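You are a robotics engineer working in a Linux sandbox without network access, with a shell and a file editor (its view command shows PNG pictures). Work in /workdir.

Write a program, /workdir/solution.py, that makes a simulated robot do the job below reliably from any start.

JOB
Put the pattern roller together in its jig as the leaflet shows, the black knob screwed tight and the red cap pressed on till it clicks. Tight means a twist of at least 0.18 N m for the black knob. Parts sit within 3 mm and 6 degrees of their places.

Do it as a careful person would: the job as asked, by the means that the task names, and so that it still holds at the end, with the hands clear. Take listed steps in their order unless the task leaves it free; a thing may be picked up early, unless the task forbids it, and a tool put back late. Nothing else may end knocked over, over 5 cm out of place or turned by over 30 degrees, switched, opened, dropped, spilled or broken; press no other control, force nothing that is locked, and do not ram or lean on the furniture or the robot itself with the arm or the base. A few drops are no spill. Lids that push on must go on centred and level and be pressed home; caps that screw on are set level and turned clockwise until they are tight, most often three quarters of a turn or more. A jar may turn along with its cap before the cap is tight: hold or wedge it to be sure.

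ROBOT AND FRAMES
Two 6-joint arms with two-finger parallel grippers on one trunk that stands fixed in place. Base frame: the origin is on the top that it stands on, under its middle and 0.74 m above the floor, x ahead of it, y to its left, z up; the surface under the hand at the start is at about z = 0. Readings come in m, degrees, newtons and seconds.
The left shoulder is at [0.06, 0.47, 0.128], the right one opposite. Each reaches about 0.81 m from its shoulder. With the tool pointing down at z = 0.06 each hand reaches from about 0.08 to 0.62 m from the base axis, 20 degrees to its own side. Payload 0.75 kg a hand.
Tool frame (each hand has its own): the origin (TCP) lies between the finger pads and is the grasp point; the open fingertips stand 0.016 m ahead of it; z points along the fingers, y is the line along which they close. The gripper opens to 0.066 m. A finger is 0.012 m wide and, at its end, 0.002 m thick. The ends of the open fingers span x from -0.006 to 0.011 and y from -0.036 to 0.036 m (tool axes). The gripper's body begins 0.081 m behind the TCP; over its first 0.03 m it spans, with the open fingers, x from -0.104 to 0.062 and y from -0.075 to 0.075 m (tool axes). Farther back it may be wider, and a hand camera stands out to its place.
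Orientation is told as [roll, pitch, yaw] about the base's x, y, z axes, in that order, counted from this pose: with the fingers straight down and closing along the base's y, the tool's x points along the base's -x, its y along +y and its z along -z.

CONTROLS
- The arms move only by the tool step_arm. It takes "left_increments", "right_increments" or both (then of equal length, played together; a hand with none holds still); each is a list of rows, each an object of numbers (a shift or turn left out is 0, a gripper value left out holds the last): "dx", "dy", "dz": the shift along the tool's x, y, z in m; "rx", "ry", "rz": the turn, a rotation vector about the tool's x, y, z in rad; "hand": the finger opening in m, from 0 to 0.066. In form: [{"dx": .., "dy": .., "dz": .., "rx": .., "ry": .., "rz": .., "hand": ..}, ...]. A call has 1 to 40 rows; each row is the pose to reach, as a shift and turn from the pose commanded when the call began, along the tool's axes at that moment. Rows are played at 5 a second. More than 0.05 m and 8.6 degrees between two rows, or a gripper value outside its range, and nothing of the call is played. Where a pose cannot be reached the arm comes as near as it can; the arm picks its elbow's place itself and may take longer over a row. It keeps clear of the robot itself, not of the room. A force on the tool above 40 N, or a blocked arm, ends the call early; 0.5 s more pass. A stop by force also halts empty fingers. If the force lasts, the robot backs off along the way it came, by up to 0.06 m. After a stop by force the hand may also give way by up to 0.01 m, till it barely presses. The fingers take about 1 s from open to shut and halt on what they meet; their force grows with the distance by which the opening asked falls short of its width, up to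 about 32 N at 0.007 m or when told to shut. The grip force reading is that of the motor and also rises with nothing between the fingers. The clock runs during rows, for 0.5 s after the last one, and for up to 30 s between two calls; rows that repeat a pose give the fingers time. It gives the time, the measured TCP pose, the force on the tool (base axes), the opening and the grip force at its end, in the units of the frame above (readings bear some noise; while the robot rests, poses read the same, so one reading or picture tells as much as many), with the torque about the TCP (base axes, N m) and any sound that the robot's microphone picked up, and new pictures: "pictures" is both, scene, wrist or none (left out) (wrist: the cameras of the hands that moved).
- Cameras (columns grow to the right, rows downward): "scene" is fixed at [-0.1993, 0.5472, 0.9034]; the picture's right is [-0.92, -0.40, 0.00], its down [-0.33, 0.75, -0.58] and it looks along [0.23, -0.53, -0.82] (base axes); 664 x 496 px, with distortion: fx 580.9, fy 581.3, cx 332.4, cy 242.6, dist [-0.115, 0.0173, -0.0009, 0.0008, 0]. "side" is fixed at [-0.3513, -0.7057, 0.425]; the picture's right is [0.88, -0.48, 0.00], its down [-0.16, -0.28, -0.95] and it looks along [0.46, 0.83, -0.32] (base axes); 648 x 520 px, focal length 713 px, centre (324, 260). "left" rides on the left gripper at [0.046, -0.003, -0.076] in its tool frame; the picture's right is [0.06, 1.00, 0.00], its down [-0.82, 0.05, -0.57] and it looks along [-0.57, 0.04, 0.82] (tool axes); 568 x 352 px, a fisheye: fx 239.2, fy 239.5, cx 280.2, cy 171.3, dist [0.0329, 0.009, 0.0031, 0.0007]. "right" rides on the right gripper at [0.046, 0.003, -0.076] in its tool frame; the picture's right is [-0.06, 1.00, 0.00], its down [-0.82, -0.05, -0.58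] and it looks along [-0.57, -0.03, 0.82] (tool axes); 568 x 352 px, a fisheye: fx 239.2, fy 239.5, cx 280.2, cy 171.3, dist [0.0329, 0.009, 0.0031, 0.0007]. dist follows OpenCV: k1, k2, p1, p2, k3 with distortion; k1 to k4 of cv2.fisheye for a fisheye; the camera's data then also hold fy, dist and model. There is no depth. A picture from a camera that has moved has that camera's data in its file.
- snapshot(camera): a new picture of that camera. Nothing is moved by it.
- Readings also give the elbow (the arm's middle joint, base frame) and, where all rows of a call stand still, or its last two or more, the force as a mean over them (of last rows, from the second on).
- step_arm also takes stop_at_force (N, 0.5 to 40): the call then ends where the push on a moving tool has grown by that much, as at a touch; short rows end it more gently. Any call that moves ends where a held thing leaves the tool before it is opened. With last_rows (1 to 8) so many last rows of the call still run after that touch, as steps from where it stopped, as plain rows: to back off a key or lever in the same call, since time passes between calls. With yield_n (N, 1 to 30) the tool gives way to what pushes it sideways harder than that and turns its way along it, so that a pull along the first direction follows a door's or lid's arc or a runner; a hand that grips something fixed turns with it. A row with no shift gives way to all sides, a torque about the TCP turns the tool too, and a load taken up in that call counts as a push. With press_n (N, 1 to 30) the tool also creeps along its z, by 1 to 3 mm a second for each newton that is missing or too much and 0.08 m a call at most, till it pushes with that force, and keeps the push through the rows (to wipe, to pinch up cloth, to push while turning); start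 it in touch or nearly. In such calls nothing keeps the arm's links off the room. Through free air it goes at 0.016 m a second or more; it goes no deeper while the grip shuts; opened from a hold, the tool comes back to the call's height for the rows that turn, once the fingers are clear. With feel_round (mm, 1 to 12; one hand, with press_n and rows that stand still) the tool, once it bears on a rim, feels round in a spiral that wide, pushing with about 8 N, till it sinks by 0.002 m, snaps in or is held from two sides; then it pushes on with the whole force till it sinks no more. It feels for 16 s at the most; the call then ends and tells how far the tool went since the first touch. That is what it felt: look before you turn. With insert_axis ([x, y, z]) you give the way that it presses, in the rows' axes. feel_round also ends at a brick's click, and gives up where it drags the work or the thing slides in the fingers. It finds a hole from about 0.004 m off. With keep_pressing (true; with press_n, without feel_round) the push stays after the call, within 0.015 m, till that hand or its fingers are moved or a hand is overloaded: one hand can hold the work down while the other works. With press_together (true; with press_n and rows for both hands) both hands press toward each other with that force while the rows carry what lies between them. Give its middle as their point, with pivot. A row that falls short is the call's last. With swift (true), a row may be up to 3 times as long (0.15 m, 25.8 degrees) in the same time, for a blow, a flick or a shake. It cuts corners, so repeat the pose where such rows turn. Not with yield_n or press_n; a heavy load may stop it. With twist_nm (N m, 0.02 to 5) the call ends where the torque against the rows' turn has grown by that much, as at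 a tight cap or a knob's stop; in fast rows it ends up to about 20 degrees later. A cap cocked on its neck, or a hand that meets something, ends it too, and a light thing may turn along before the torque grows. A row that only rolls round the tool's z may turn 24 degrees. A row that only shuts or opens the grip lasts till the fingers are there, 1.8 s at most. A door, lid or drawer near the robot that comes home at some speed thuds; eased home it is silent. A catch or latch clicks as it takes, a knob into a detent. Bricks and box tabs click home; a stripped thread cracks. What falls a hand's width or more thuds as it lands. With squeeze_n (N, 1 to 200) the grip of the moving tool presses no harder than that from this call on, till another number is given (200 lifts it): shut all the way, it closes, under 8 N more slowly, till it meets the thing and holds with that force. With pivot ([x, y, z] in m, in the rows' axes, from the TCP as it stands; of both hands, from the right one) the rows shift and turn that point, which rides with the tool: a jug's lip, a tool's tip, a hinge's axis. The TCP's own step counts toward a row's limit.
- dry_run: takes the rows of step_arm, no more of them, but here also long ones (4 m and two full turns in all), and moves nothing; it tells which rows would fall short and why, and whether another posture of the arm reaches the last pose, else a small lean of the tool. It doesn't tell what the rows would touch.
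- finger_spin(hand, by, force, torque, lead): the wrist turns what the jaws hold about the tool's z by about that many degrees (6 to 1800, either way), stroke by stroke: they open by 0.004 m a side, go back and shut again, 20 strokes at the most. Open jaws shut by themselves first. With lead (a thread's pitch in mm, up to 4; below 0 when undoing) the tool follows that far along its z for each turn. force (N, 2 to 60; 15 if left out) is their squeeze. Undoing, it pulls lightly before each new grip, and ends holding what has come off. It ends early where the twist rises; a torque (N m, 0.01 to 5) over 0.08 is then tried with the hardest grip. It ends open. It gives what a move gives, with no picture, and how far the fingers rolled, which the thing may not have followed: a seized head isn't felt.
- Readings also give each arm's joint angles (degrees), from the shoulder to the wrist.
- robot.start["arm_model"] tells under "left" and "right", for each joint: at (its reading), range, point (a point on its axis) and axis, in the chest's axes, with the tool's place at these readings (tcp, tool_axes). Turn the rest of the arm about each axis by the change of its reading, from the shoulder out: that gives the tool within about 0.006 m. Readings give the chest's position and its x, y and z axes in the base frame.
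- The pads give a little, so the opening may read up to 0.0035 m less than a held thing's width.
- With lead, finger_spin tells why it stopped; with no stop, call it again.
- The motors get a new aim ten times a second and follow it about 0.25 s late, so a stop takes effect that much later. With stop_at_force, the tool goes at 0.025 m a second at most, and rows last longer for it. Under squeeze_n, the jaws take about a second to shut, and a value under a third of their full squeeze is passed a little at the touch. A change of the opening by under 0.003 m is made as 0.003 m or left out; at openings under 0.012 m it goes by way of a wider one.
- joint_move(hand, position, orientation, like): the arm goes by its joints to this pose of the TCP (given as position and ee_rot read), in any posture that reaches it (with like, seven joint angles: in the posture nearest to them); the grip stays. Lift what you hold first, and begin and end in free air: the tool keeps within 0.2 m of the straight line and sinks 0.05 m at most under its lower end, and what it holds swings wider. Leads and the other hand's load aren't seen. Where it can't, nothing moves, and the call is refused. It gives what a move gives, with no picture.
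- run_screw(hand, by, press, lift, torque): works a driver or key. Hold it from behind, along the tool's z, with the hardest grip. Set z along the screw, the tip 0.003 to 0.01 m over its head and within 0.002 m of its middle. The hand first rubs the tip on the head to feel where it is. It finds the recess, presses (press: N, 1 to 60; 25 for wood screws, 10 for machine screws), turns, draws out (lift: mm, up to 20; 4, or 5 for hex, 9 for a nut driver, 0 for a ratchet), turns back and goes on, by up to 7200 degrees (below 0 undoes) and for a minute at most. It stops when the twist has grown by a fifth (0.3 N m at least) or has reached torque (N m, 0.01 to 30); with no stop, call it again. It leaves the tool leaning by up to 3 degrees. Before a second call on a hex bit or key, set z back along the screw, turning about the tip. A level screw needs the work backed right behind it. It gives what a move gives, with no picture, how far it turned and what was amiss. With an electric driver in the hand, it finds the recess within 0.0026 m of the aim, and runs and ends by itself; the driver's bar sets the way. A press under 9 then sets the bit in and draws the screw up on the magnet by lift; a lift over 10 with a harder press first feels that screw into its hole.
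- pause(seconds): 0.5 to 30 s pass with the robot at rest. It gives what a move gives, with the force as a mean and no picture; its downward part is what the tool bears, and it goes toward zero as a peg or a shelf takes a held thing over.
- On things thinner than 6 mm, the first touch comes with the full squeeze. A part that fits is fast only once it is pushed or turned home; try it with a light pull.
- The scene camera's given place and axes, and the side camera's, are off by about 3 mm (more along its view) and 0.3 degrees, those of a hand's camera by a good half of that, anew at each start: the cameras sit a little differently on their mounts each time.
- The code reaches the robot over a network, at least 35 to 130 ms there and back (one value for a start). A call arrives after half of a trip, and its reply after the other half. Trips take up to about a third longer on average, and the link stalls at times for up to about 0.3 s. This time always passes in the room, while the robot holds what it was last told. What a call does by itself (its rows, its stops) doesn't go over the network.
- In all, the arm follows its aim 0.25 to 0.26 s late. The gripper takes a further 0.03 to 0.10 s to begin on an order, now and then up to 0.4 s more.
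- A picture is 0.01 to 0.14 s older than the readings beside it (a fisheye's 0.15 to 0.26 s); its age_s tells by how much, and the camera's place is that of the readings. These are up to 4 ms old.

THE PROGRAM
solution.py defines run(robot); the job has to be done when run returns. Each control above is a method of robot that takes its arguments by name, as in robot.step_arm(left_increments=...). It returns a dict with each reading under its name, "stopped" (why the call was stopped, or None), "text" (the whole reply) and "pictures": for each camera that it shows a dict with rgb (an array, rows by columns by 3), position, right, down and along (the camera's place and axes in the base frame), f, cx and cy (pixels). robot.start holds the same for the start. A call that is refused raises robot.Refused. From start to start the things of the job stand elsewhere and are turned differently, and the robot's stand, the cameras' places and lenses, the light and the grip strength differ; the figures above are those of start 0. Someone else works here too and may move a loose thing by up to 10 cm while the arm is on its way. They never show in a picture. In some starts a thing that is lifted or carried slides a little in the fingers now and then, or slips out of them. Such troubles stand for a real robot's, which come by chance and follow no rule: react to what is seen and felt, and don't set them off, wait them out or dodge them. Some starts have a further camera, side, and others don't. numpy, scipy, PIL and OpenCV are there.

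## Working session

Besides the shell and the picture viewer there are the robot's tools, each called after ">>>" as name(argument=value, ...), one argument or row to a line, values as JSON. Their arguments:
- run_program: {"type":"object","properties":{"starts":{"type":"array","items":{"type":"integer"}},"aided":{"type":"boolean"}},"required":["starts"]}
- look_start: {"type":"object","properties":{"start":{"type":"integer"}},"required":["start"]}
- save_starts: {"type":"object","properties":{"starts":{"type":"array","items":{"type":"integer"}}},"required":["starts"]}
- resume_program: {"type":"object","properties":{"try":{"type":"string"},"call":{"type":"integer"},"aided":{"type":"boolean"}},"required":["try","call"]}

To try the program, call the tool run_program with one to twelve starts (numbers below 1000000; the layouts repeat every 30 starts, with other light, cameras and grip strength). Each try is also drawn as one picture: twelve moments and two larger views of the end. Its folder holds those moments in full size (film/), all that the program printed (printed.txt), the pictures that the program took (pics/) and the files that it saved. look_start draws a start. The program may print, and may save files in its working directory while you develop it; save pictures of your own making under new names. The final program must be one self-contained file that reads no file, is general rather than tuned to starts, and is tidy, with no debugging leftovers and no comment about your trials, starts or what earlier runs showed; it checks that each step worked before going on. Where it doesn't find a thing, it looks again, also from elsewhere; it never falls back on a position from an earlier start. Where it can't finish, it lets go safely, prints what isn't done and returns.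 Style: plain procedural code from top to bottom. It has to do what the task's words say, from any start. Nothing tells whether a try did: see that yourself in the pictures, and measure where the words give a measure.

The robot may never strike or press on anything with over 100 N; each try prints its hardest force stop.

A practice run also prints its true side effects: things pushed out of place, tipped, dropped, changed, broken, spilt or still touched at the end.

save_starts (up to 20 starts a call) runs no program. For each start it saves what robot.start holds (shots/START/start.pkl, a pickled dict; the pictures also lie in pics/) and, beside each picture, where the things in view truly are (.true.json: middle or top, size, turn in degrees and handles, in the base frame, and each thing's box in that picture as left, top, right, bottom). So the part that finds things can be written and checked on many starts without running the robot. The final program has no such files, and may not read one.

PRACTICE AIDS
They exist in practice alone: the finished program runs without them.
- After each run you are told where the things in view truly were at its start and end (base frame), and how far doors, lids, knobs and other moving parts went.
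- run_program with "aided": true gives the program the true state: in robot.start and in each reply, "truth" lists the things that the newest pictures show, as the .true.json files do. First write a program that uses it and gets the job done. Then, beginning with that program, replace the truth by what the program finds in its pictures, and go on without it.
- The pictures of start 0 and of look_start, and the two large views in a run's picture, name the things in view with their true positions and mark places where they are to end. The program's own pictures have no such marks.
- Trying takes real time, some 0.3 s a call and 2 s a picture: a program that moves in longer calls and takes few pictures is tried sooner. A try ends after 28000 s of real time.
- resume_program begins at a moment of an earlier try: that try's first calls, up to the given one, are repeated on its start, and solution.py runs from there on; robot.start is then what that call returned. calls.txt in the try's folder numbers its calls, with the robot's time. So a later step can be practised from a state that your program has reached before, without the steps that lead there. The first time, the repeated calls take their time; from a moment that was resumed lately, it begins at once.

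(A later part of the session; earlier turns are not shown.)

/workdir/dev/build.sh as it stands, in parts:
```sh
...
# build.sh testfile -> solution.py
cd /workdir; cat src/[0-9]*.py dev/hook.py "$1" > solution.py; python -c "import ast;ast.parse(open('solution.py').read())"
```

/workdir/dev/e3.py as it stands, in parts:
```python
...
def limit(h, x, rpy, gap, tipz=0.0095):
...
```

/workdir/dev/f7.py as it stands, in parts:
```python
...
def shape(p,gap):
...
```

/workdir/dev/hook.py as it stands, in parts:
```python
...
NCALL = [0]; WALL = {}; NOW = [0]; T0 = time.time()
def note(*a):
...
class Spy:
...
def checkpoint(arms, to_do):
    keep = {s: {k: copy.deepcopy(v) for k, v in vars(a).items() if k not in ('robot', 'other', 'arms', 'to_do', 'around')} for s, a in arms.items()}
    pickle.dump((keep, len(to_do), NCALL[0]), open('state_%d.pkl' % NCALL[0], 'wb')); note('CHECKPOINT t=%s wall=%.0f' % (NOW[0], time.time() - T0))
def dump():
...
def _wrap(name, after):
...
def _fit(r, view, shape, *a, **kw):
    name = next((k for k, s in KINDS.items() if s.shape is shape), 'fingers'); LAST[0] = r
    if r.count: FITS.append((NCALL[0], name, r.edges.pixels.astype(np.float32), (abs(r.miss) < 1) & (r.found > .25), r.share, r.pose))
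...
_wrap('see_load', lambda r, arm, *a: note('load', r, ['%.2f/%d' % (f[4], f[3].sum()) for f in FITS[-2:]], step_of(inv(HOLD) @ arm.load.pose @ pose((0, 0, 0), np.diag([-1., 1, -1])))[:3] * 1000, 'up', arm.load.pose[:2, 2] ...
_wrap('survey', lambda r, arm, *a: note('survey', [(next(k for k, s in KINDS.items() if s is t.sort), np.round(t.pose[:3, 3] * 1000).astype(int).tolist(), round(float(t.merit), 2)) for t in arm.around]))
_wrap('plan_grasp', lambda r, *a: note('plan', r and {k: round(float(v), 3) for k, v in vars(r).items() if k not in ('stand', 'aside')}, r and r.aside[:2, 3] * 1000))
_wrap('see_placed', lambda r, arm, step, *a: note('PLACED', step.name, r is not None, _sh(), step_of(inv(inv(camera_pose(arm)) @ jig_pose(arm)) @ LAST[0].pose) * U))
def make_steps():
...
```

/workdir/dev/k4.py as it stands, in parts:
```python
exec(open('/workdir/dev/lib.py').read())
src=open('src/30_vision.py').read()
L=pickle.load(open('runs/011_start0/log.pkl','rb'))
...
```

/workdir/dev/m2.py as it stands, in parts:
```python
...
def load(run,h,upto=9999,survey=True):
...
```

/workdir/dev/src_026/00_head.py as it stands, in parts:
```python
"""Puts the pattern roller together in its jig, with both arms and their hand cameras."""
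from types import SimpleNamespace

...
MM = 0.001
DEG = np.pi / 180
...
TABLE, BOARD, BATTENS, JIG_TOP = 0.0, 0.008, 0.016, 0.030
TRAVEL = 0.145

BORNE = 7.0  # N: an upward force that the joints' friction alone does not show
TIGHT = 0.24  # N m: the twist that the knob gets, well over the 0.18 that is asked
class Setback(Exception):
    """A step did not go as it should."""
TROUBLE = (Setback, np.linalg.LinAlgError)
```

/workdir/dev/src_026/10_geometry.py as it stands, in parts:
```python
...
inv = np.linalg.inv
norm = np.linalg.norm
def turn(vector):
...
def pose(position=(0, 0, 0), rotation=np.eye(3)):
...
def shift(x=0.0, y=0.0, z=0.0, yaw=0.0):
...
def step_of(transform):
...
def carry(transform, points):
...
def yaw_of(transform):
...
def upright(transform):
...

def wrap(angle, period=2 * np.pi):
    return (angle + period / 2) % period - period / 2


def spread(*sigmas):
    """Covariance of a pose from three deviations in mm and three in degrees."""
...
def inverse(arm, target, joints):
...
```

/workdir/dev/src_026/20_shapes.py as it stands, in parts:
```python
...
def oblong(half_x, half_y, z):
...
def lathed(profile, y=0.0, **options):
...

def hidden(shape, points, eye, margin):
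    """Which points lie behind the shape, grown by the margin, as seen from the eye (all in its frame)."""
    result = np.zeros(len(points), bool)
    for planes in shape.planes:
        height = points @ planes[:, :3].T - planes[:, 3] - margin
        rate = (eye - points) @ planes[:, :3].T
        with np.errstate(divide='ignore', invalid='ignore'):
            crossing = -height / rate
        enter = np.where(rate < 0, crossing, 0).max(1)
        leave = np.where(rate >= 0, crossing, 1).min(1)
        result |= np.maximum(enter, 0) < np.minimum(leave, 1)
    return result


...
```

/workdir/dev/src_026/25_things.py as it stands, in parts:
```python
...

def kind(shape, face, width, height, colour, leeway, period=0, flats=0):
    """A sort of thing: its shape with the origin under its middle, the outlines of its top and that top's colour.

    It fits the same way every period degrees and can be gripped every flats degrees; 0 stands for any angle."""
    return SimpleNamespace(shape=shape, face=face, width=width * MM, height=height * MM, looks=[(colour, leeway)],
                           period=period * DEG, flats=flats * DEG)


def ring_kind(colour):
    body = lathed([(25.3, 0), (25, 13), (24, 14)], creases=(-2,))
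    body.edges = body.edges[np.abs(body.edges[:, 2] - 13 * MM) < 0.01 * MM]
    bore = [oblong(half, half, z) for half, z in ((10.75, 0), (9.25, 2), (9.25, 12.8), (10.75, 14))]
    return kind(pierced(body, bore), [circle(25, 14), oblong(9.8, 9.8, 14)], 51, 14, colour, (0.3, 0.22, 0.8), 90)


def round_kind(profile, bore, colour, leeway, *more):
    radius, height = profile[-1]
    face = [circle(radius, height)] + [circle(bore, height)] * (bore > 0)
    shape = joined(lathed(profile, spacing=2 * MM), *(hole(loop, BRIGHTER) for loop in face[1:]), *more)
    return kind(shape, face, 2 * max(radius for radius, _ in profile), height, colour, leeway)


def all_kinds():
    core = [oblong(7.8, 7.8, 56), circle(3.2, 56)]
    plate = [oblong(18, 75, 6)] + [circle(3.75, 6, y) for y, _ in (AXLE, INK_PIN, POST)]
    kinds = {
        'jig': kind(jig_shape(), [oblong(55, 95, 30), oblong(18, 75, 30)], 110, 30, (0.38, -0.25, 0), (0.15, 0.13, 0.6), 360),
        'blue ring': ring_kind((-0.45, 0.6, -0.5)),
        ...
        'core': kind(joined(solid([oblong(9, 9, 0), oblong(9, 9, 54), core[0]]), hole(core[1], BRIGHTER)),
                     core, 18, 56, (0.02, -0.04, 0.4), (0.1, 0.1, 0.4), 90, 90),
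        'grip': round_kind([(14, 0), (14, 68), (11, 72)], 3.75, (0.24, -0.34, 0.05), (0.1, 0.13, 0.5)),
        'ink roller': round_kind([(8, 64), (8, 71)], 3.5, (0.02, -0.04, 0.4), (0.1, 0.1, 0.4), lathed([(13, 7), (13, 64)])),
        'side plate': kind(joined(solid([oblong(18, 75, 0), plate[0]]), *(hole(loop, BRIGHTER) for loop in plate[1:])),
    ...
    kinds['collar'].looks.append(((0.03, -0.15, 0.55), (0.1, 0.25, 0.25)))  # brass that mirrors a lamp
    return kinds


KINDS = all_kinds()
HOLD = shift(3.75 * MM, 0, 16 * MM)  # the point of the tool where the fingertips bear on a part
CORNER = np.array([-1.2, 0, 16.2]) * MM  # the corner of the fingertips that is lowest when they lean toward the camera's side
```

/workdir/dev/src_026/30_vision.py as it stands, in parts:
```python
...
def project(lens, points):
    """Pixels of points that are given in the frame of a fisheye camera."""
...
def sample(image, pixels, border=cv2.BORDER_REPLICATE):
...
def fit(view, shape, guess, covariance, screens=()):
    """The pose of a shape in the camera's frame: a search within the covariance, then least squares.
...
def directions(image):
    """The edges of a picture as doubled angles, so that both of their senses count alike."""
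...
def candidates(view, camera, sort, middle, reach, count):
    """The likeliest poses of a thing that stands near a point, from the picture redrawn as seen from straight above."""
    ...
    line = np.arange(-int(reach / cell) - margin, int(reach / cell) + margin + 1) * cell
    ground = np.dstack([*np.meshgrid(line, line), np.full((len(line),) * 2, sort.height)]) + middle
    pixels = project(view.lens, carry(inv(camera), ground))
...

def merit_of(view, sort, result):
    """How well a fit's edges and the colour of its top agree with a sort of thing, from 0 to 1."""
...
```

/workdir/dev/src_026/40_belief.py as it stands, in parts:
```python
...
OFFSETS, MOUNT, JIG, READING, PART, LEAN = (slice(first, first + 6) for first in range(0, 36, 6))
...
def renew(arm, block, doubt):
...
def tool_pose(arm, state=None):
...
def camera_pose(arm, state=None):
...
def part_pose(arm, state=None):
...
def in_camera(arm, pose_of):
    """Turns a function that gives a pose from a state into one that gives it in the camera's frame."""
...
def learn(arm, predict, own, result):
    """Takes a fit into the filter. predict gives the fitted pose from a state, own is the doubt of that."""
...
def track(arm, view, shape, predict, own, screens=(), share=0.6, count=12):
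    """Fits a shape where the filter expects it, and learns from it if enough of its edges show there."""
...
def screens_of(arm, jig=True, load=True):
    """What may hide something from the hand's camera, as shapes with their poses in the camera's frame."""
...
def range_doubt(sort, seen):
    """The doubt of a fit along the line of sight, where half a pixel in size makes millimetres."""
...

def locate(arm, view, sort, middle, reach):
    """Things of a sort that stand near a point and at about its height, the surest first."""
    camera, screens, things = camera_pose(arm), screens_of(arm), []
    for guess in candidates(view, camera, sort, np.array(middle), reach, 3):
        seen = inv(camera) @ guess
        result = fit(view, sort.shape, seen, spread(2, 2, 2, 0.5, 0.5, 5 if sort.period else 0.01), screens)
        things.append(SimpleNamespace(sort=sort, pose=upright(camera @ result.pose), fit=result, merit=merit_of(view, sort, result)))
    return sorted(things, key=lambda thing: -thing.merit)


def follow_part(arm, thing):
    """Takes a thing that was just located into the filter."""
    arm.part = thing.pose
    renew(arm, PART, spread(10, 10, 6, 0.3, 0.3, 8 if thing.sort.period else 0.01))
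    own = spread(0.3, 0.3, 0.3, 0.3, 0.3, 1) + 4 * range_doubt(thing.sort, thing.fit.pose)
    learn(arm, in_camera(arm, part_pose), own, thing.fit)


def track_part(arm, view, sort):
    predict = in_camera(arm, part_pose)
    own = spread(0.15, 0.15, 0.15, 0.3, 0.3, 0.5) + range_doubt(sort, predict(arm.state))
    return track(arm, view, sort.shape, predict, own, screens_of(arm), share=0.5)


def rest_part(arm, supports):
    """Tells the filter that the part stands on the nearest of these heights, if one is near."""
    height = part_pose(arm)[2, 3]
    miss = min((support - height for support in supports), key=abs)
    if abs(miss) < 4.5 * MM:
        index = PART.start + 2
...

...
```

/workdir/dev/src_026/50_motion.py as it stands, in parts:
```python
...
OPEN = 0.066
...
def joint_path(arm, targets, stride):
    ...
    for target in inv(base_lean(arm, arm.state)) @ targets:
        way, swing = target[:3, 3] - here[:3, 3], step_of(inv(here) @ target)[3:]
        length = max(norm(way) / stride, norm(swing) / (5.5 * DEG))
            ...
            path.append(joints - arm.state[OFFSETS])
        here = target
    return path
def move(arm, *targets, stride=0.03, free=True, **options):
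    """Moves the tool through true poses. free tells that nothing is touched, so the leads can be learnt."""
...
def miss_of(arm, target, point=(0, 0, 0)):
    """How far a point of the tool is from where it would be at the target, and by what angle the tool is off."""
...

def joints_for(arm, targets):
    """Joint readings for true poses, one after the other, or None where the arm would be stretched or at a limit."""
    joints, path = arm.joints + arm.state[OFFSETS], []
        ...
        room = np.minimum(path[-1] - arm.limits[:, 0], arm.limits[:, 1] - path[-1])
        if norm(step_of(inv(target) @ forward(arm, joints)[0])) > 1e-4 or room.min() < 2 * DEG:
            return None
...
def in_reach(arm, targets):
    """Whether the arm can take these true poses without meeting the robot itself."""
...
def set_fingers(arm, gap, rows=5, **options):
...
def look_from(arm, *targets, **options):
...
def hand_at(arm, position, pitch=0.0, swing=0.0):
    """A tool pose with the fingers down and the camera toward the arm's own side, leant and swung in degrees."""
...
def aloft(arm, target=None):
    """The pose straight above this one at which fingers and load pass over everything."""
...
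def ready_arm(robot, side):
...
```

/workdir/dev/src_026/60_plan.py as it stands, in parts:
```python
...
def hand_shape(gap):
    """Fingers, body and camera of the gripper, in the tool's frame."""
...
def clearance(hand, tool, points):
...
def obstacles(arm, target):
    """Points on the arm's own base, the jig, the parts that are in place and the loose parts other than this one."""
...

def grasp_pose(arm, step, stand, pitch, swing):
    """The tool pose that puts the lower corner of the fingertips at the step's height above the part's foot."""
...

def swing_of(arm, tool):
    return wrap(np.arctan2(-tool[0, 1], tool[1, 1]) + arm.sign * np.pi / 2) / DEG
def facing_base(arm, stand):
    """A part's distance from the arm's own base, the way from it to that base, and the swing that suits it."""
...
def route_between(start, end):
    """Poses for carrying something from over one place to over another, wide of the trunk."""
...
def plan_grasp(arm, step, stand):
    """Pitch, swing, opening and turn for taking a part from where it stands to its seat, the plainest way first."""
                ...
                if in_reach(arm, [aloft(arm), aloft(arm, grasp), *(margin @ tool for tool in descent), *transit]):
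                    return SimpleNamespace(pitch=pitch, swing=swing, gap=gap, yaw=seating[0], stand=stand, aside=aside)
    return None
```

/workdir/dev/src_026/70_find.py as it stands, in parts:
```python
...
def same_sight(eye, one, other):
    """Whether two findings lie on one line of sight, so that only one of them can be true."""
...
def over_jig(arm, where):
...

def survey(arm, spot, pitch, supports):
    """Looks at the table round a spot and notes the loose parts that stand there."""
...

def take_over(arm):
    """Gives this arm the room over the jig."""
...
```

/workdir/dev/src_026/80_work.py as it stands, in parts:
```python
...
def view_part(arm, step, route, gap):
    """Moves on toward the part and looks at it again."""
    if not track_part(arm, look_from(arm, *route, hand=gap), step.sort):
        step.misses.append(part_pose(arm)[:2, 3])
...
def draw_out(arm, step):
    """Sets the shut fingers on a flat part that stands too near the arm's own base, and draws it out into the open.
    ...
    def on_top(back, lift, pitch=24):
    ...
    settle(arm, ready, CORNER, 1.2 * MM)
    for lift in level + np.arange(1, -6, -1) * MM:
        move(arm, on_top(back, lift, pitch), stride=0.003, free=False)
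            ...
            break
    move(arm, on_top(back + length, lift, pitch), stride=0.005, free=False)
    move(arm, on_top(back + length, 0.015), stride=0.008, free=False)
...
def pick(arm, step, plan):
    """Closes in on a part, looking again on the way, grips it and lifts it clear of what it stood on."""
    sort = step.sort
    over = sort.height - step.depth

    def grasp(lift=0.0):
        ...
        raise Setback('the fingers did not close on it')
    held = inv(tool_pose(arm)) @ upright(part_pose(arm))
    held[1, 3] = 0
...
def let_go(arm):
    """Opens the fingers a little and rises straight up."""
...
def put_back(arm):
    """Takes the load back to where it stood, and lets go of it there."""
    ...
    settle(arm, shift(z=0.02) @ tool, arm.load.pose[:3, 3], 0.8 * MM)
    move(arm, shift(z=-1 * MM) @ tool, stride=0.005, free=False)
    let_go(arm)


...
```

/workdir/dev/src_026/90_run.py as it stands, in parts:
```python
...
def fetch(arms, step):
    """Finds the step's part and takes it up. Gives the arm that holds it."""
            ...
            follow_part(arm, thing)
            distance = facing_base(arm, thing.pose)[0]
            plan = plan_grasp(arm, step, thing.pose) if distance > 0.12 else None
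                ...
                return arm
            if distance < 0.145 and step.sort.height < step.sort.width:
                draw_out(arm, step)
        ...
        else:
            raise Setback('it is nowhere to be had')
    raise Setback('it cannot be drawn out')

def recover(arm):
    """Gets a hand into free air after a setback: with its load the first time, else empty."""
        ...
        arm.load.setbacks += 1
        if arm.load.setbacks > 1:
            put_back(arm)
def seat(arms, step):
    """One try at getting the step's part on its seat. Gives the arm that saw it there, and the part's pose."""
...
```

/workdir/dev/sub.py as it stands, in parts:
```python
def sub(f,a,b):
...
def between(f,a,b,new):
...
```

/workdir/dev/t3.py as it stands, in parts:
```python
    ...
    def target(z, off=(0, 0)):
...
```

View /workdir/dev/a.png

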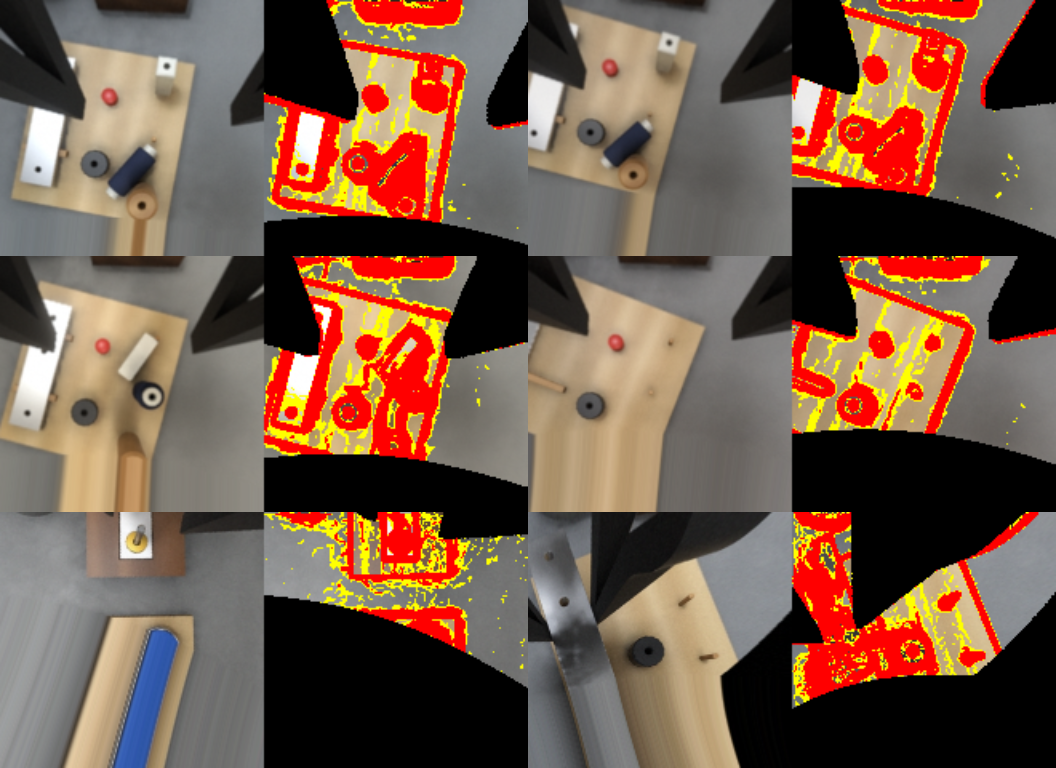

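```bash
cd /workdir && cp -r src dev/src_028 && python - <<'E'
exec(open('dev/sub.py').read())
# --- geometry
sub('src/10_geometry.py','''def wrap(angle''','''def between(start, end, shares):
    """Poses on the straight way from one to another."""
    way, swing = end[:3, 3] - start[:3, 3], step_of(inv(start) @ end)[3:]
    return [pose(start[:3, 3] + share * way, start[:3, :3] @ turn(share * swing)) for share in shares]


def wrap(angle''')
# --- shapes
sub('src/20_shapes.py','''def hidden(''','''def moved(shape, transform):
    turned = (shape.edges[:, 3:12].reshape(-1, 3) @ transform[:3, :3].T).reshape(-1, 9)
    sign = (1, 1, 1, -1)
    return SimpleNamespace(edges=np.c_[carry(transform, shape.edges[:, :3]), turned, shape.edges[:, 12:]],
                           planes=[planes * sign @ inv(transform) * sign for planes in shape.planes])


def hidden(''')
# --- things
between('src/25_things.py','def kind(','def ring_kind','''def kind(shape, face, width, height, colour, leeway, period=0, flats=0):
    """A sort of thing: its shape with the origin under its middle, the outlines of its top and that top's colour.

    It fits the same way every period degrees and can be gripped every flats degrees; 0 stands for any angle.
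    lean is how many degrees it may be off level about x and y, fallen lists how else it may come to rest."""
    return SimpleNamespace(shape=shape, face=face, width=width * MM, height=height * MM, looks=[(colour, leeway)],
                           period=period * DEG, flats=flats * DEG, lean=(0.3, 0.3), standing=None, fallen=[])


def askew_kind(sort):
    """A flat part that rests with one side on something."""
    return SimpleNamespace(**dict(vars(sort), lean=(12, 12), fallen=[]))


def lying_kind(sort, length, colour, leeway):
    """A tall part on its side, along y. standing is the pose of its upright frame, with its top toward -y."""
    width, standing = sort.width / MM, pose((0, sort.height / 2, sort.width / 2), turn((np.pi / 2, 0, 0)))
    lying = kind(moved(sort.shape, standing), [oblong(width / 2, length / 2, width / 2)], width, width, colour, leeway, 180, 180)
    lying.lean, lying.standing = (6, 0.3), standing
    return lying


''')
sub('src/25_things.py',"(0.1, 0.1, 0.4), lathed([(13, 7), (13, 64)])),","(0.1, 0.1, 0.4),\n                                 lathed([(13, 7), (13, 64)]), lathed([(8, 0), (8, 7)], creases=())),")
sub('src/25_things.py','''    return kinds
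''','''    for name in ('blue ring', 'orange ring', 'teal ring', 'red ring', 'side plate', 'knob'):
        kinds[name].fallen = [askew_kind(kinds[name])]
    kinds['core'].fallen = [lying_kind(kinds['core'], 56, (0.02, -0.04, 0.4), (0.1, 0.1, 0.4))]
    kinds['grip'].fallen = [lying_kind(kinds['grip'], 70, (0.26, -0.38, -0.1), (0.1, 0.13, 0.5))]
    kinds['ink roller'].fallen = [lying_kind(kinds['ink roller'], 57, (-0.08, 0.3, -0.8), (0.12, 0.15, 0.6))]
    return kinds
''')
# --- vision
sub('src/30_vision.py',"np.full((len(line),) * 2, sort.height)","np.full((len(line),) * 2, sort.face[0][0, 2])")
sub('src/30_vision.py','''def merit_of(''','''def bare_spots(view, camera, xs, ys):
    """Points of a grid on the table that have nothing but plain surface round them."""
    ground = np.dstack([*np.meshgrid(xs, ys), np.full((len(ys), len(xs)), BOARD / 2)])
    pixels = project(view.lens, carry(inv(camera), ground))
    plain = (directions(sample(view.tones, pixels))[2] < 0.027 ** 2) & (sample(view.clear, pixels, cv2.BORDER_CONSTANT) > 0.99)
    room = cv2.distanceTransform(np.uint8(np.pad(plain, 1)), cv2.DIST_L2, 5)[1:-1, 1:-1] * (xs[1] - xs[0])
    return ground[::8, ::8][room[::8, ::8] > 20 * MM]


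def merit_of(''')
# --- belief
between('src/40_belief.py','def locate(','def rest_part','''def locate(arm, view, sort, middle, reach):
    """Things of a sort that are near a point and at about its height."""
    camera, screens, things = camera_pose(arm), screens_of(arm), []
    slack = 2 + max(sort.lean) / 4
    for guess in candidates(view, camera, sort, np.array(middle), reach, 3):
        doubt = spread(slack, slack, slack, *np.hypot(sort.lean, 0.4), 5 if sort.period else 0.01)
        result = fit(view, sort.shape, inv(camera) @ guess, doubt, screens)
        where = camera @ result.pose if max(sort.lean) > 1 else upright(camera @ result.pose)
        things.append(SimpleNamespace(sort=sort, pose=where, fit=result, merit=merit_of(view, sort, result)))
    return things


def follow_part(arm, thing):
    """Takes a thing that was just located into the filter."""
    arm.part, arm.part_sort = thing.pose, thing.sort
    renew(arm, PART, spread(10, 10, 6, *thing.sort.lean, 8 if thing.sort.period else 0.01))
    own = spread(0.3, 0.3, 0.3, 0.3, 0.3, 1) + 4 * range_doubt(thing.sort, thing.fit.pose)
    learn(arm, in_camera(arm, part_pose), own, thing.fit)


def track_part(arm, view):
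    predict = in_camera(arm, part_pose)
    own = spread(0.15, 0.15, 0.15, 0.3, 0.3, 0.5) + range_doubt(arm.part_sort, predict(arm.state))
    return track(arm, view, arm.part_sort.shape, predict, own, screens_of(arm), share=0.5)


''')
sub('src/40_belief.py','''if one is near."""''','''if it is level and one is near."""''')
sub('src/40_belief.py',"if abs(miss) < 4.5 * MM:","if abs(miss) < 4.5 * MM and part_pose(arm)[2, 2] > np.cos(3 * DEG):")
# --- motion
between('src/50_motion.py',"        way, swing = target[:3, 3] - here","        here = target",'''        step = step_of(inv(here) @ target)
        length = max(norm(step[:3]) / stride, norm(step[3:]) / (5.5 * DEG))
        count = max(1, int(np.ceil(length * 1.3)) + (length > 0.4))
        shares = np.arange(1, count + 1) / count
        for tool in between(here, target, shares - 0.3 * np.sin(2 * np.pi * shares) / (2 * np.pi)):
            joints = inverse(arm, tool, joints)
            path.append(joints - arm.state[OFFSETS])
''')
sub('src/50_motion.py','''or None where the arm would be stretched or at a limit."""''','''or None at a limit or where elbow or wrist would be straight."""''')
sub('src/50_motion.py',"or room.min() < 2 * DEG:","or room.min() < 2 * DEG or joints[4] < 15 * DEG:")
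sub('src/50_motion.py','''def joints_for(''','''def touch_down(arm, target, point, lifts):
    """Goes down through heights over the target till a point of the tool stays behind. Gives the last height."""
    for lift in lifts:
        move(arm, shift(z=lift) @ target, stride=0.003, free=False)
        if miss_of(arm, shift(z=lift) @ target, point)[0][2] > abs(lifts[1] - lifts[0]) + 0.5 * MM:
            break
    return lift


def joints_for(''')
# --- plan
between('src/60_plan.py','def grasp_pose','def swing_of','''def grasp_depth(step, sort, stand):
    """How high above its foot the fingertips take a part. Under it they have room only where it lies on battens."""
    if sort.standing is not None:
        return sort.height / 2 - 4 * MM
    return step.depth if abs(stand[2, 3] - BATTENS) < 3.5 * MM and sort is step.sort else max(step.depth, 2 * MM)


def grasp_pose(arm, step, stand, pitch, swing):
    """The tool pose that has the lower corner of the fingertips at their depth on a part, and leans as the part does."""
    depth = grasp_depth(step, arm.part_sort, stand)
    point = (0, 0, HOLD[2, 3]) if step.name == 'knob' else HOLD[:3, 3]  # the knob has to lie on the wrist's axis
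    tool = hand_at(arm, (0, 0, 0), pitch, swing)
    tool[:3, 3] = stand[:3, 3] + (0, 0, depth + 4 * MM * abs(np.sin(pitch * DEG))) - carry(tool, point)
    return stand @ inv(upright(stand)) @ tool


''')
sub('src/60_plan.py','''yaw=seating[0], stand=stand, aside=aside)
    return None
''','''yaw=seating[0], stand=stand, aside=aside)
    return None


def plan_righting(arm, step, stand):
    """A grasp that leans along a lying part, and the pose on a bare spot to which a quarter turn of the hand takes it."""
    def roomy(tool):
        return clearance(hand, tool, points) > 1 * MM and carry(tool, hand.edges[:, :3])[:, 0].max() < FRONT

    sort, gap, trials = arm.part_sort, arm.part_sort.width + 12 * MM, 0
    hand, points = hand_shape(gap), obstacles(arm, stand)
    spots = sorted(arm.bare, key=lambda spot: norm(spot - stand[:3, 3]))
    for pitch, swing in product((35, 40, 30), wrap(yaw_of(stand) + np.array([0, np.pi])) / DEG):
        grasp = grasp_pose(arm, step, stand, pitch, swing)
        top = sort.standing if (inv(stand) @ grasp)[1, 2] > 0 else shift(yaw=np.pi) @ sort.standing
        if not roomy(grasp):
            continue
        for spot, yaw in product(spots, np.arange(0, 360, 20) * DEG):
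            goal = shift(*spot, yaw) @ inv(top)
            down = goal @ inv(stand) @ grasp
            if trials > 5 or not roomy(down):
                continue
            over, overhead = (shift(z=0.15) @ tool for tool in (grasp, down))
            route = [aloft(arm), over, grasp, over, overhead, down, overhead, hand_at(arm, overhead[:3, 3])]
            route = [tool for start, end in zip(route, route[1:]) for tool in between(start, end, np.arange(1, 6) / 5)]
            if joints_for(arm, route):
                trials += 1
                if in_reach(arm, route):
                    return SimpleNamespace(pitch=pitch, swing=swing, gap=gap, yaw=0.0, stand=stand, aside=shift(), goal=goal)
    return None
''')
sub('src/00_head.py','from types','from itertools import product\nfrom types')
sub('src/00_head.py','TRAVEL = 0.145\n','TRAVEL = 0.145\nFRONT = 0.28  # m: how far ahead a leaning hand may go without nearing the leaflet\n')
# --- find
between('src/70_find.py','def survey(','def take_over','''def survey(arm, step, spot, pitch, thorough):
    """Looks at the table round a spot and notes the loose parts there; if thorough, the step's part in any pose."""
    view = look_from(arm, *route_between(aloft(arm), hand_at(arm, (*spot, 0.18), pitch)), hand=OPEN)
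    sought = [(KINDS[name], BATTENS if name == 'side plate' else BOARD) for name in {step.name for step in arm.to_do}]
    if thorough:
        sought += product([step.sort] + step.sort.fallen, (TABLE, BOARD, JIG_TOP))
    things = [thing for sort, support in sought for thing in locate(arm, view, sort, (*spot, support), 0.15)
              if thing.merit > 0.5 and over_jig(arm, thing.pose) == (support == JIG_TOP)]
    arm.around = []
    for thing in sorted(things, key=lambda thing: 0.1 * (thing.sort in step.sort.fallen) - thing.merit):
        if not any(same_sight(camera_pose(arm)[:3, 3], thing, other) for other in arm.around):
            arm.around.append(thing)
    arm.bare = bare_spots(view, camera_pose(arm), np.arange(-0.02, FRONT, 0.002), np.arange(0.07, 0.36, 0.002) * arm.sign)


def sightings(arms, step):
    """Looks for a loose part, first on its own side of the jig, then from other places. Yields arm and thing."""
    home = arms[step.side]
    spots = [(home, (0.11, 0.26 if home.sign > 0 else -0.18), 16)]
    for seeker in (home, home.other):
        spots += [(seeker, (x, y * seeker.sign), pitch) for x, y, pitch in
                  ((0.1, 0.24, 10), (0, 0.19, 8), (0, 0.28, 12), (0.2, 0.27, 10), (0.13, 0.06, 0), (0.21, 0.1, 0))]
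    for merit in (0.7, 0.5):
        for number, (seeker, spot, pitch) in enumerate(spots):
            take_over(seeker)
            survey(seeker, step, spot, pitch, thorough=number or step.setbacks)
            things = [thing for thing in seeker.around if thing.sort in [step.sort] + step.sort.fallen and thing.merit > merit
                      and sum(norm(thing.pose[:2, 3] - place) < 8 * MM for place in step.misses) < 2]
            if things:
                yield seeker, max(things[:1 + (step.name == 'collar')], key=lambda thing: facing_base(seeker, thing.pose)[0])


''')
# --- work
sub('src/80_work.py',"hand=gap), step.sort):","hand=gap)):")
between('src/80_work.py',"    for lift in level + np.arange(1, -6, -1) * MM:","    move(arm, on_top(back + length, lift","    lift = touch_down(arm, on_top(back, 0, pitch), CORNER, level + np.arange(1, -6, -1) * MM)\n")
sub('src/80_work.py','''    sort = step.sort
    over = sort.height - step.depth
''','''    sort = arm.part_sort
    over = sort.height - grasp_depth(step, sort, plan.stand)
''')
sub('src/80_work.py',"@ upright(part_pose(arm))","@ part_pose(arm)")
sub('src/80_work.py','''    move(arm, shift(z=-1 * MM) @ tool, stride=0.005, free=False)
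    let_go(arm)
''','''    touch_down(arm, tool, arm.load.pose[:3, 3], np.arange(8, -11, -2) * MM)
    let_go(arm)
    move(arm, hand_at(arm, tool_pose(arm)[:3, 3]))
''')
between('src/90_run.py',"            distance = facing_base","            if distance < 0.145",'''            if thing.sort.standing is not None:
                plan = plan_righting(arm, step, thing.pose)
                if plan:
                    pick(arm, step, plan)
                    arm.load.origin = plan.goal
                    put_back(arm)
                    break
                continue
            distance = facing_base(arm, thing.pose)[0]
            plan = plan_grasp(arm, step, thing.pose) if distance > 0.12 else None
            if plan:
                pick(arm, step, plan)
                return arm
''')
sub('src/90_run.py',"if arm.load.setbacks > 1:","if arm.load.setbacks > 1 or arm.load.sort.standing is not None:")
E
grep -n "thing.sort in\|step.sort.fallen" src/*.py
```

```text
src/70_find.py:34:        sought += product([step.sort] + step.sort.fallen, (TABLE, BOARD, JIG_TOP))
src/70_find.py:38:    for thing in sorted(things, key=lambda thing: 0.1 * (thing.sort in step.sort.fallen) - thing.merit):
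src/70_find.py:55:            things = [thing for thing in seeker.around if thing.sort in [step.sort] + step.sort.fallen and thing.merit > merit
```

```bash
cd /workdir && python - <<'E'
exec(open('dev/sub.py').read())
sub('src/25_things.py','fallen lists how else it may come to rest','fallen is how else it may come to rest')
sub('src/25_things.py','standing=None, fallen=[])','standing=None, fallen=None)')
sub('src/25_things.py','lean=(12, 12), fallen=[]))','lean=(12, 12)))')
s=open('src/25_things.py').read()
import re
s=re.sub(r"\.fallen = \[(.*)\]\n",r".fallen = \1\n",s); open('src/25_things.py','w').write(s)
sub('src/70_find.py',"product([step.sort] + step.sort.fallen, (TABLE, BOARD, JIG_TOP))","product(filter(None, (step.sort, step.sort.fallen)), (TABLE, BOARD, JIG_TOP))")
sub('src/70_find.py',"(thing.sort in step.sort.fallen)","(thing.sort is step.sort.fallen)")
sub('src/70_find.py',"""if thing.sort in [step.sort] + step.sort.fallen and thing.merit > merit
                      and sum(""","""if thing.sort is step.sort or thing.sort is step.sort.fallen
                      if thing.merit > merit and sum(""")
sub('src/80_work.py','''    let_go(arm)
    move(arm, hand_at(arm, tool_pose(arm)[:3, 3]))
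''','''    let_go(arm)


def stand_up(arm, step, plan):
    """Takes a part that lies on its side and stands it on a bare spot."""
    pick(arm, step, plan)
    arm.load.origin = plan.goal
    put_back(arm)
    move(arm, hand_at(arm, tool_pose(arm)[:3, 3]))
''')
between('src/90_run.py',"            if thing.sort.standing is not None:","        else:\n            raise Setback('it is nowhere",'''            lies, distance = thing.sort.standing is not None, facing_base(arm, thing.pose)[0]
            plan = distance > 0.12 and (plan_righting if lies else plan_grasp)(arm, step, thing.pose)
            if plan and not lies:
                pick(arm, step, plan)
                return arm
            if plan:
                stand_up(arm, step, plan)
                break
            if distance < 0.145 and step.sort.height < step.sort.width:
                draw_out(arm, step)
                break
''')
sub('src/90_run.py',"it cannot be drawn out","it cannot be brought within reach")
# dev hook: names of fallen kinds
sub('dev/hook.py',"name = next((k for k, s in KINDS.items() if s.shape is shape), 'fingers')","name = next((k for k, s in KINDS.items() if s.shape is shape or s.fallen and s.fallen.shape is shape), 'fingers')")
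sub('dev/hook.py',"[(next(k for k, s in KINDS.items() if s is t.sort), np.round","[(next(k + '*' * (s is not t.sort) for k, s in KINDS.items() if s is t.sort or s.fallen is t.sort), np.round")
sub('dev/hook.py',"lambda r, arm, *a: note('survey',","lambda r, arm, *a, **k: note('survey', len(arm.bare),")
sub('dev/hook.py',"_wrap('see_placed'","_wrap('plan_righting', lambda r, *a: note('righting', r and (r.pitch, round(r.swing), step_of(r.goal) * U)))\n_wrap('see_placed'")
sub('dev/hook.py',"('robot', 'other', 'arms', 'to_do', 'around')","('robot', 'other', 'arms', 'to_do', 'around', 'part_sort', 'bare')")
open('dev/p3.py','w').write('''# nasty drops, then the ordinary recovery (aided only for the printed truth)
_print = print
def print(*a, **k):
    if 'file' in k: return _print(*a, **k)
    note('PRINT', *a); _print(NCALL[0], *a)
def truth_of(r, step):
    t = r.get('truth', []); t = t['things'] if isinstance(t, dict) else t
    key = step.name.split()[0] if 'ring' in step.name else step.name.split()[-1] if step.name != 'ink roller' else 'ink'
    return [(x['centre'], x.get('yaw'), x.get('tilt')) for x in t if key in x['name'] and 'board' not in x['name']]
def run(robot):
    robot = Spy(robot)
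    rng = np.random.default_rng(int(robot.start['pictures']['left']['rgb'].sum() % 100000))
    try:
        arms = {side: ready_arm(robot, side) for side in ('left', 'right')}
        steps = make_steps(); placed = []
        for arm, other in zip(arms.values(), reversed(arms.values())):
            arm.other, arm.placed, arm.to_do = other, placed, steps
        steps[1].seat = 0.031; steps[9].seat = 0.103
        todo = [steps[i] for i in PARTS]
        for step in todo:
            note('STEP', step.name); tall = step.sort.height > step.sort.width
            if 'ring' in step.name: step.seat = 0.031 + 0.014 * sum(p.sort.period == 90 * DEG and p.sort.flats == 0 for p in placed)
            try:
                arm = fetch(arms, step); o = arm.load.origin[:3, 3]; a = rng.uniform(0, 2 * np.pi)
                here = tool_pose(arm); foot = (here @ arm.load.pose)[:3, 3]
                if tall:
                    R = turn(np.array([np.cos(a), np.sin(a), 0]) * 25 * DEG); d = np.array([rng.uniform(-0.03, 0.04), rng.uniform(-0.01, 0.02), 0])
                    t = pose(o + d + (0, 0, 0.022), R) @ pose(-foot) @ here
                else:
                    d = np.array([np.cos(a), np.sin(a), 0]) * rng.uniform(0.03, 0.05) if 'ring' in step.name else np.array([rng.uniform(-0.05, 0.04), rng.uniform(-0.01, 0.03), 0])
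                    if d[1] * arm.sign > 0 and o[1] * arm.sign > 0.26: d[1] *= -1
                    t = pose(o + d + (0, 0, 0.035), turn((0, 0, rng.uniform(-.4, .4)))) @ pose(-foot) @ here
                move(arm, shift(z=0.03) @ t, t, stride=0.012); opening, arm.load = arm.load.opening, None
                set_fingers(arm, min(OPEN, opening + 0.01), 4); r = move(arm, aloft(arm), picture=True); print('DROPPED', step.name, truth_of(r, step))
            except Setback as e:
                print('FAIL to drop', step.name, e)
            global range
            _range = range
            for step.setbacks in _range(1, 5):
                try:
                    for arm in arms.values():
                        if arm.busy: recover(arm)
                    arm, where = seat(arms, step)
                    placed.append(SimpleNamespace(sort=step.sort, pose=shift(0, step.y, step.seat, yaw_of(where)))); print('OK', step.name); break
                except TROUBLE as e:
                    print('SETBACK', step.name, e)
                    if 'nowhere' in str(e): break
            steps.remove(step) if False else steps.pop([s is step for s in steps].index(True))
    finally:
        dump()
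PARTS = (1, 2, 7, 8, 9)
'''.replace("            global range\n            _range = range\n","").replace("_range(","range("))
E
sh dev/build.sh dev/p3.py; cat src/90_run.py | head -28
```

```text
# ---------------------------------------------------------------- the job

def fetch(arms, step):
    """Finds the step's part and takes it up. Gives the arm that holds it."""
    for _ in range(4):
        for arm, thing in sightings(arms, step):
            follow_part(arm, thing)
            lies, distance = thing.sort.standing is not None, facing_base(arm, thing.pose)[0]
            plan = distance > 0.12 and (plan_righting if lies else plan_grasp)(arm, step, thing.pose)
            if plan and not lies:
                pick(arm, step, plan)
                return arm
            if plan:
                stand_up(arm, step, plan)
                break
            if distance < 0.145 and step.sort.height < step.sort.width:
                draw_out(arm, step)
                break
        else:
            raise Setback('it is nowhere to be had')
    raise Setback('it cannot be brought within reach')


def recover(arm):
    """Gets a hand into free air after a setback: with its load the first time, else empty."""
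    if not holds(arm):
        arm.load = None
        set_fingers(arm, min(OPEN, arm.gap + 10 * MM), 4)
```

>>> run_program(
  starts=[1,2],
  aided=true,
)

```text
start 1: the program ran to its end; ended at 1134 s after 296 calls; force stops 0; side effects: none; picture: runs/029_start1/film.png
truly, at the start (base frame, m): blue wave ring middle [0.15, 0.212, 0.015], turned -90.0 degrees; orange diamond ring middle [0.055, 0.297, 0.015], turned -78.0 degrees; teal bubble ring middle [0.15, 0.297, 0.015], turned -66.0 degrees; red zigzag ring middle [0.055, 0.212, 0.015], turned -54.0 degrees; brass collar middle [0.078, 0.358, 0.012], turned 90.0 degrees; brass collar middle [0.128, 0.358, 0.012], turned 90.0 degrees; square core middle [0.156, -0.161, 0.036], turned -97.0 degrees; ink roller middle [0.148, -0.225, 0.044], turned -97.0 degrees; wooden grip middle [0.14, -0.29, 0.044], turned -97.0 degrees; side plate middle [0.025, -0.209, 0.019], turned -97.0 degrees; black knob middle [0.083, -0.257, 0.017], turned 83.0 degrees; red axle cap middle [0.094, -0.178, 0.016], turned 83.0 degrees; pattern roller leaflet middle [0.395, 0.051, 0.133], turned -85.0 degrees; roller frame middle [0.125, 0.03, 0.072], turned -90.0 degrees; roller jig middle [0.125, 0.03, 0.015], turned -90.0 degrees; roller parts board middle [0.087, -0.217, 0.011], turned -97.0 degrees
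truly, at the end (base frame, m): blue wave ring middle [0.125, 0.086, 0.038], turned -90.0 degrees; orange diamond ring middle [0.055, 0.297, 0.015], turned -78.0 degrees; teal bubble ring middle [0.15, 0.297, 0.015], turned -66.0 degrees; red zigzag ring middle [0.055, 0.212, 0.015], turned -54.0 degrees; brass collar middle [0.078, 0.358, 0.012], turned 90.0 degrees; brass collar middle [0.128, 0.358, 0.012], turned 90.0 degrees; square core middle [0.125, 0.086, 0.059], turned -90.0 degrees; ink roller middle [0.277, -0.169, 0.012], turned 33.0 degrees; wooden grip middle [0.114, -0.233, 0.021], turned -177.0 degrees; side plate middle [0.125, 0.03, 0.083], turned -89.0 degrees; black knob middle [0.083, -0.259, 0.017], turned 82.0 degrees; red axle cap middle [0.093, -0.179, 0.016], turned 82.0 degrees; roller frame middle [0.125, 0.03, 0.072], turned -90.0 degrees; roller jig middle [0.125, 0.03, 0.015], turned -90.0 degrees; ring board middle [0.1, 0.275, 0.004], turned -90.0 degrees; pattern roller leaflet middle [0.434, 0.068, 0.133], turned -95.0 degrees
23 DROPPED core [([0.125, -0.19, 0.017], 29.0, 90)]
84 OK core
101 DROPPED blue ring [([0.16, 0.244, 0.015], -89.0, 0), ([0.197, -0.432, 0.008], -88.0, 0)]
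132 OK blue ring
147 DROPPED grip [([0.11, -0.233, 0.022], -177.0, 90)]
179 SETBACK grip it is not where it was seen
211 SETBACK grip it is nowhere to be had
224 DROPPED ink roller [([0.277, -0.169, 0.012], 33.0, 90), ([0.27, -0.432, 0.008], -84.0, 0)]
254 SETBACK ink roller it is nowhere to be had
267 DROPPED side plate [([0.06, -0.197, 0.017], -101.0, 15)]
296 OK side plate

start 2: the program crashed; ended at 708 s after 138 calls; force stops 0; side effects: roller blue is still touched; picture: runs/029_start2/film.png
truly, at the start (base frame, m): blue wave ring middle [0.15, 0.212, 0.015], turned -90.0 degrees; orange diamond ring middle [0.055, 0.297, 0.015], turned -78.0 degrees; teal bubble ring middle [0.15, 0.297, 0.015], turned -66.0 degrees; red zigzag ring middle [0.055, 0.212, 0.015], turned -54.0 degrees; brass collar middle [0.078, 0.358, 0.012], turned 90.0 degrees; brass collar middle [0.128, 0.358, 0.012], turned 90.0 degrees; square core middle [0.138, -0.143, 0.036], turned -99.0 degrees; ink roller middle [0.128, -0.207, 0.044], turned -99.0 degrees; wooden grip middle [0.118, -0.271, 0.044], turned -99.0 degrees; side plate middle [0.006, -0.188, 0.019], turned -99.0 degrees; black knob middle [0.063, -0.237, 0.017], turned 81.0 degrees; red axle cap middle [0.075, -0.158, 0.016], turned 81.0 degrees; pattern roller leaflet middle [0.403, -0.076, 0.133], turned -70.0 degrees; roller frame middle [0.125, 0.03, 0.072], turned -90.0 degrees; roller jig middle [0.125, 0.03, 0.015], turned -90.0 degrees; ring board middle [0.1, 0.275, 0.004], turned -90.0 degrees
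truly, at the end (base frame, m): blue wave ring middle [0.125, 0.087, 0.153], turned -90.0 degrees; orange diamond ring middle [0.055, 0.297, 0.015], turned -78.0 degrees; teal bubble ring middle [0.15, 0.297, 0.015], turned -66.0 degrees; red zigzag ring middle [0.055, 0.212, 0.015], turned -54.0 degrees; brass collar middle [0.078, 0.358, 0.012], turned 90.0 degrees; brass collar middle [0.128, 0.358, 0.012], turned 90.0 degrees; square core middle [0.161, -0.105, 0.016], turned 81.0 degrees; ink roller middle [0.128, -0.207, 0.044], turned -99.0 degrees; wooden grip middle [0.118, -0.271, 0.044], turned -99.0 degrees; side plate middle [0.006, -0.188, 0.019], turned -99.0 degrees; black knob middle [0.063, -0.237, 0.017], turned 81.0 degrees; red axle cap middle [0.075, -0.158, 0.016], turned 81.0 degrees; roller frame middle [0.125, 0.03, 0.072], turned -90.0 degrees; roller jig middle [0.125, 0.03, 0.015], turned -90.0 degrees; large blue pan middle [0.197, -0.432, 0.008], turned -88.0 degrees; ring board middle [0.1, 0.275, 0.004], turned -90.0 degrees
21 DROPPED core [([0.161, -0.105, 0.016], 81.0, 106)]
53 SETBACK core the fingers did not close on it
83 SETBACK core it is not where it was seen
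108 SETBACK core it is not where it was seen
111 SETBACK core the arm fell short
127 DROPPED blue ring [([0.129, 0.171, 0.014], -90.0, 17), ([0.197, -0.432, 0.008], -88.0, 0)]
Traceback (most recent call last):
  File "solution.py", line 1647, in run
    arm, where = seat(arms, step)
                 ~~~~^^^^^^^^^^^^
  File "solution.py", line 1488, in seat
    where = check_placed(arm, step, put_on(arm, step))
                                    ~~~~~~^^^^^^^^^^^
  File "solution.py", line 1324, in put_on
    enter(arm, step)
    ~~~~~^^^^^^^^^^^
  File "solution.py", line 1290, in enter
    stack = wrap(yaw_of(arm.placed[-1].pose), np.pi / 2) if step.name.endswith('ring') else 0.0
                        ~~~~~~~~~~^^^^
IndexError: list index out of range
```

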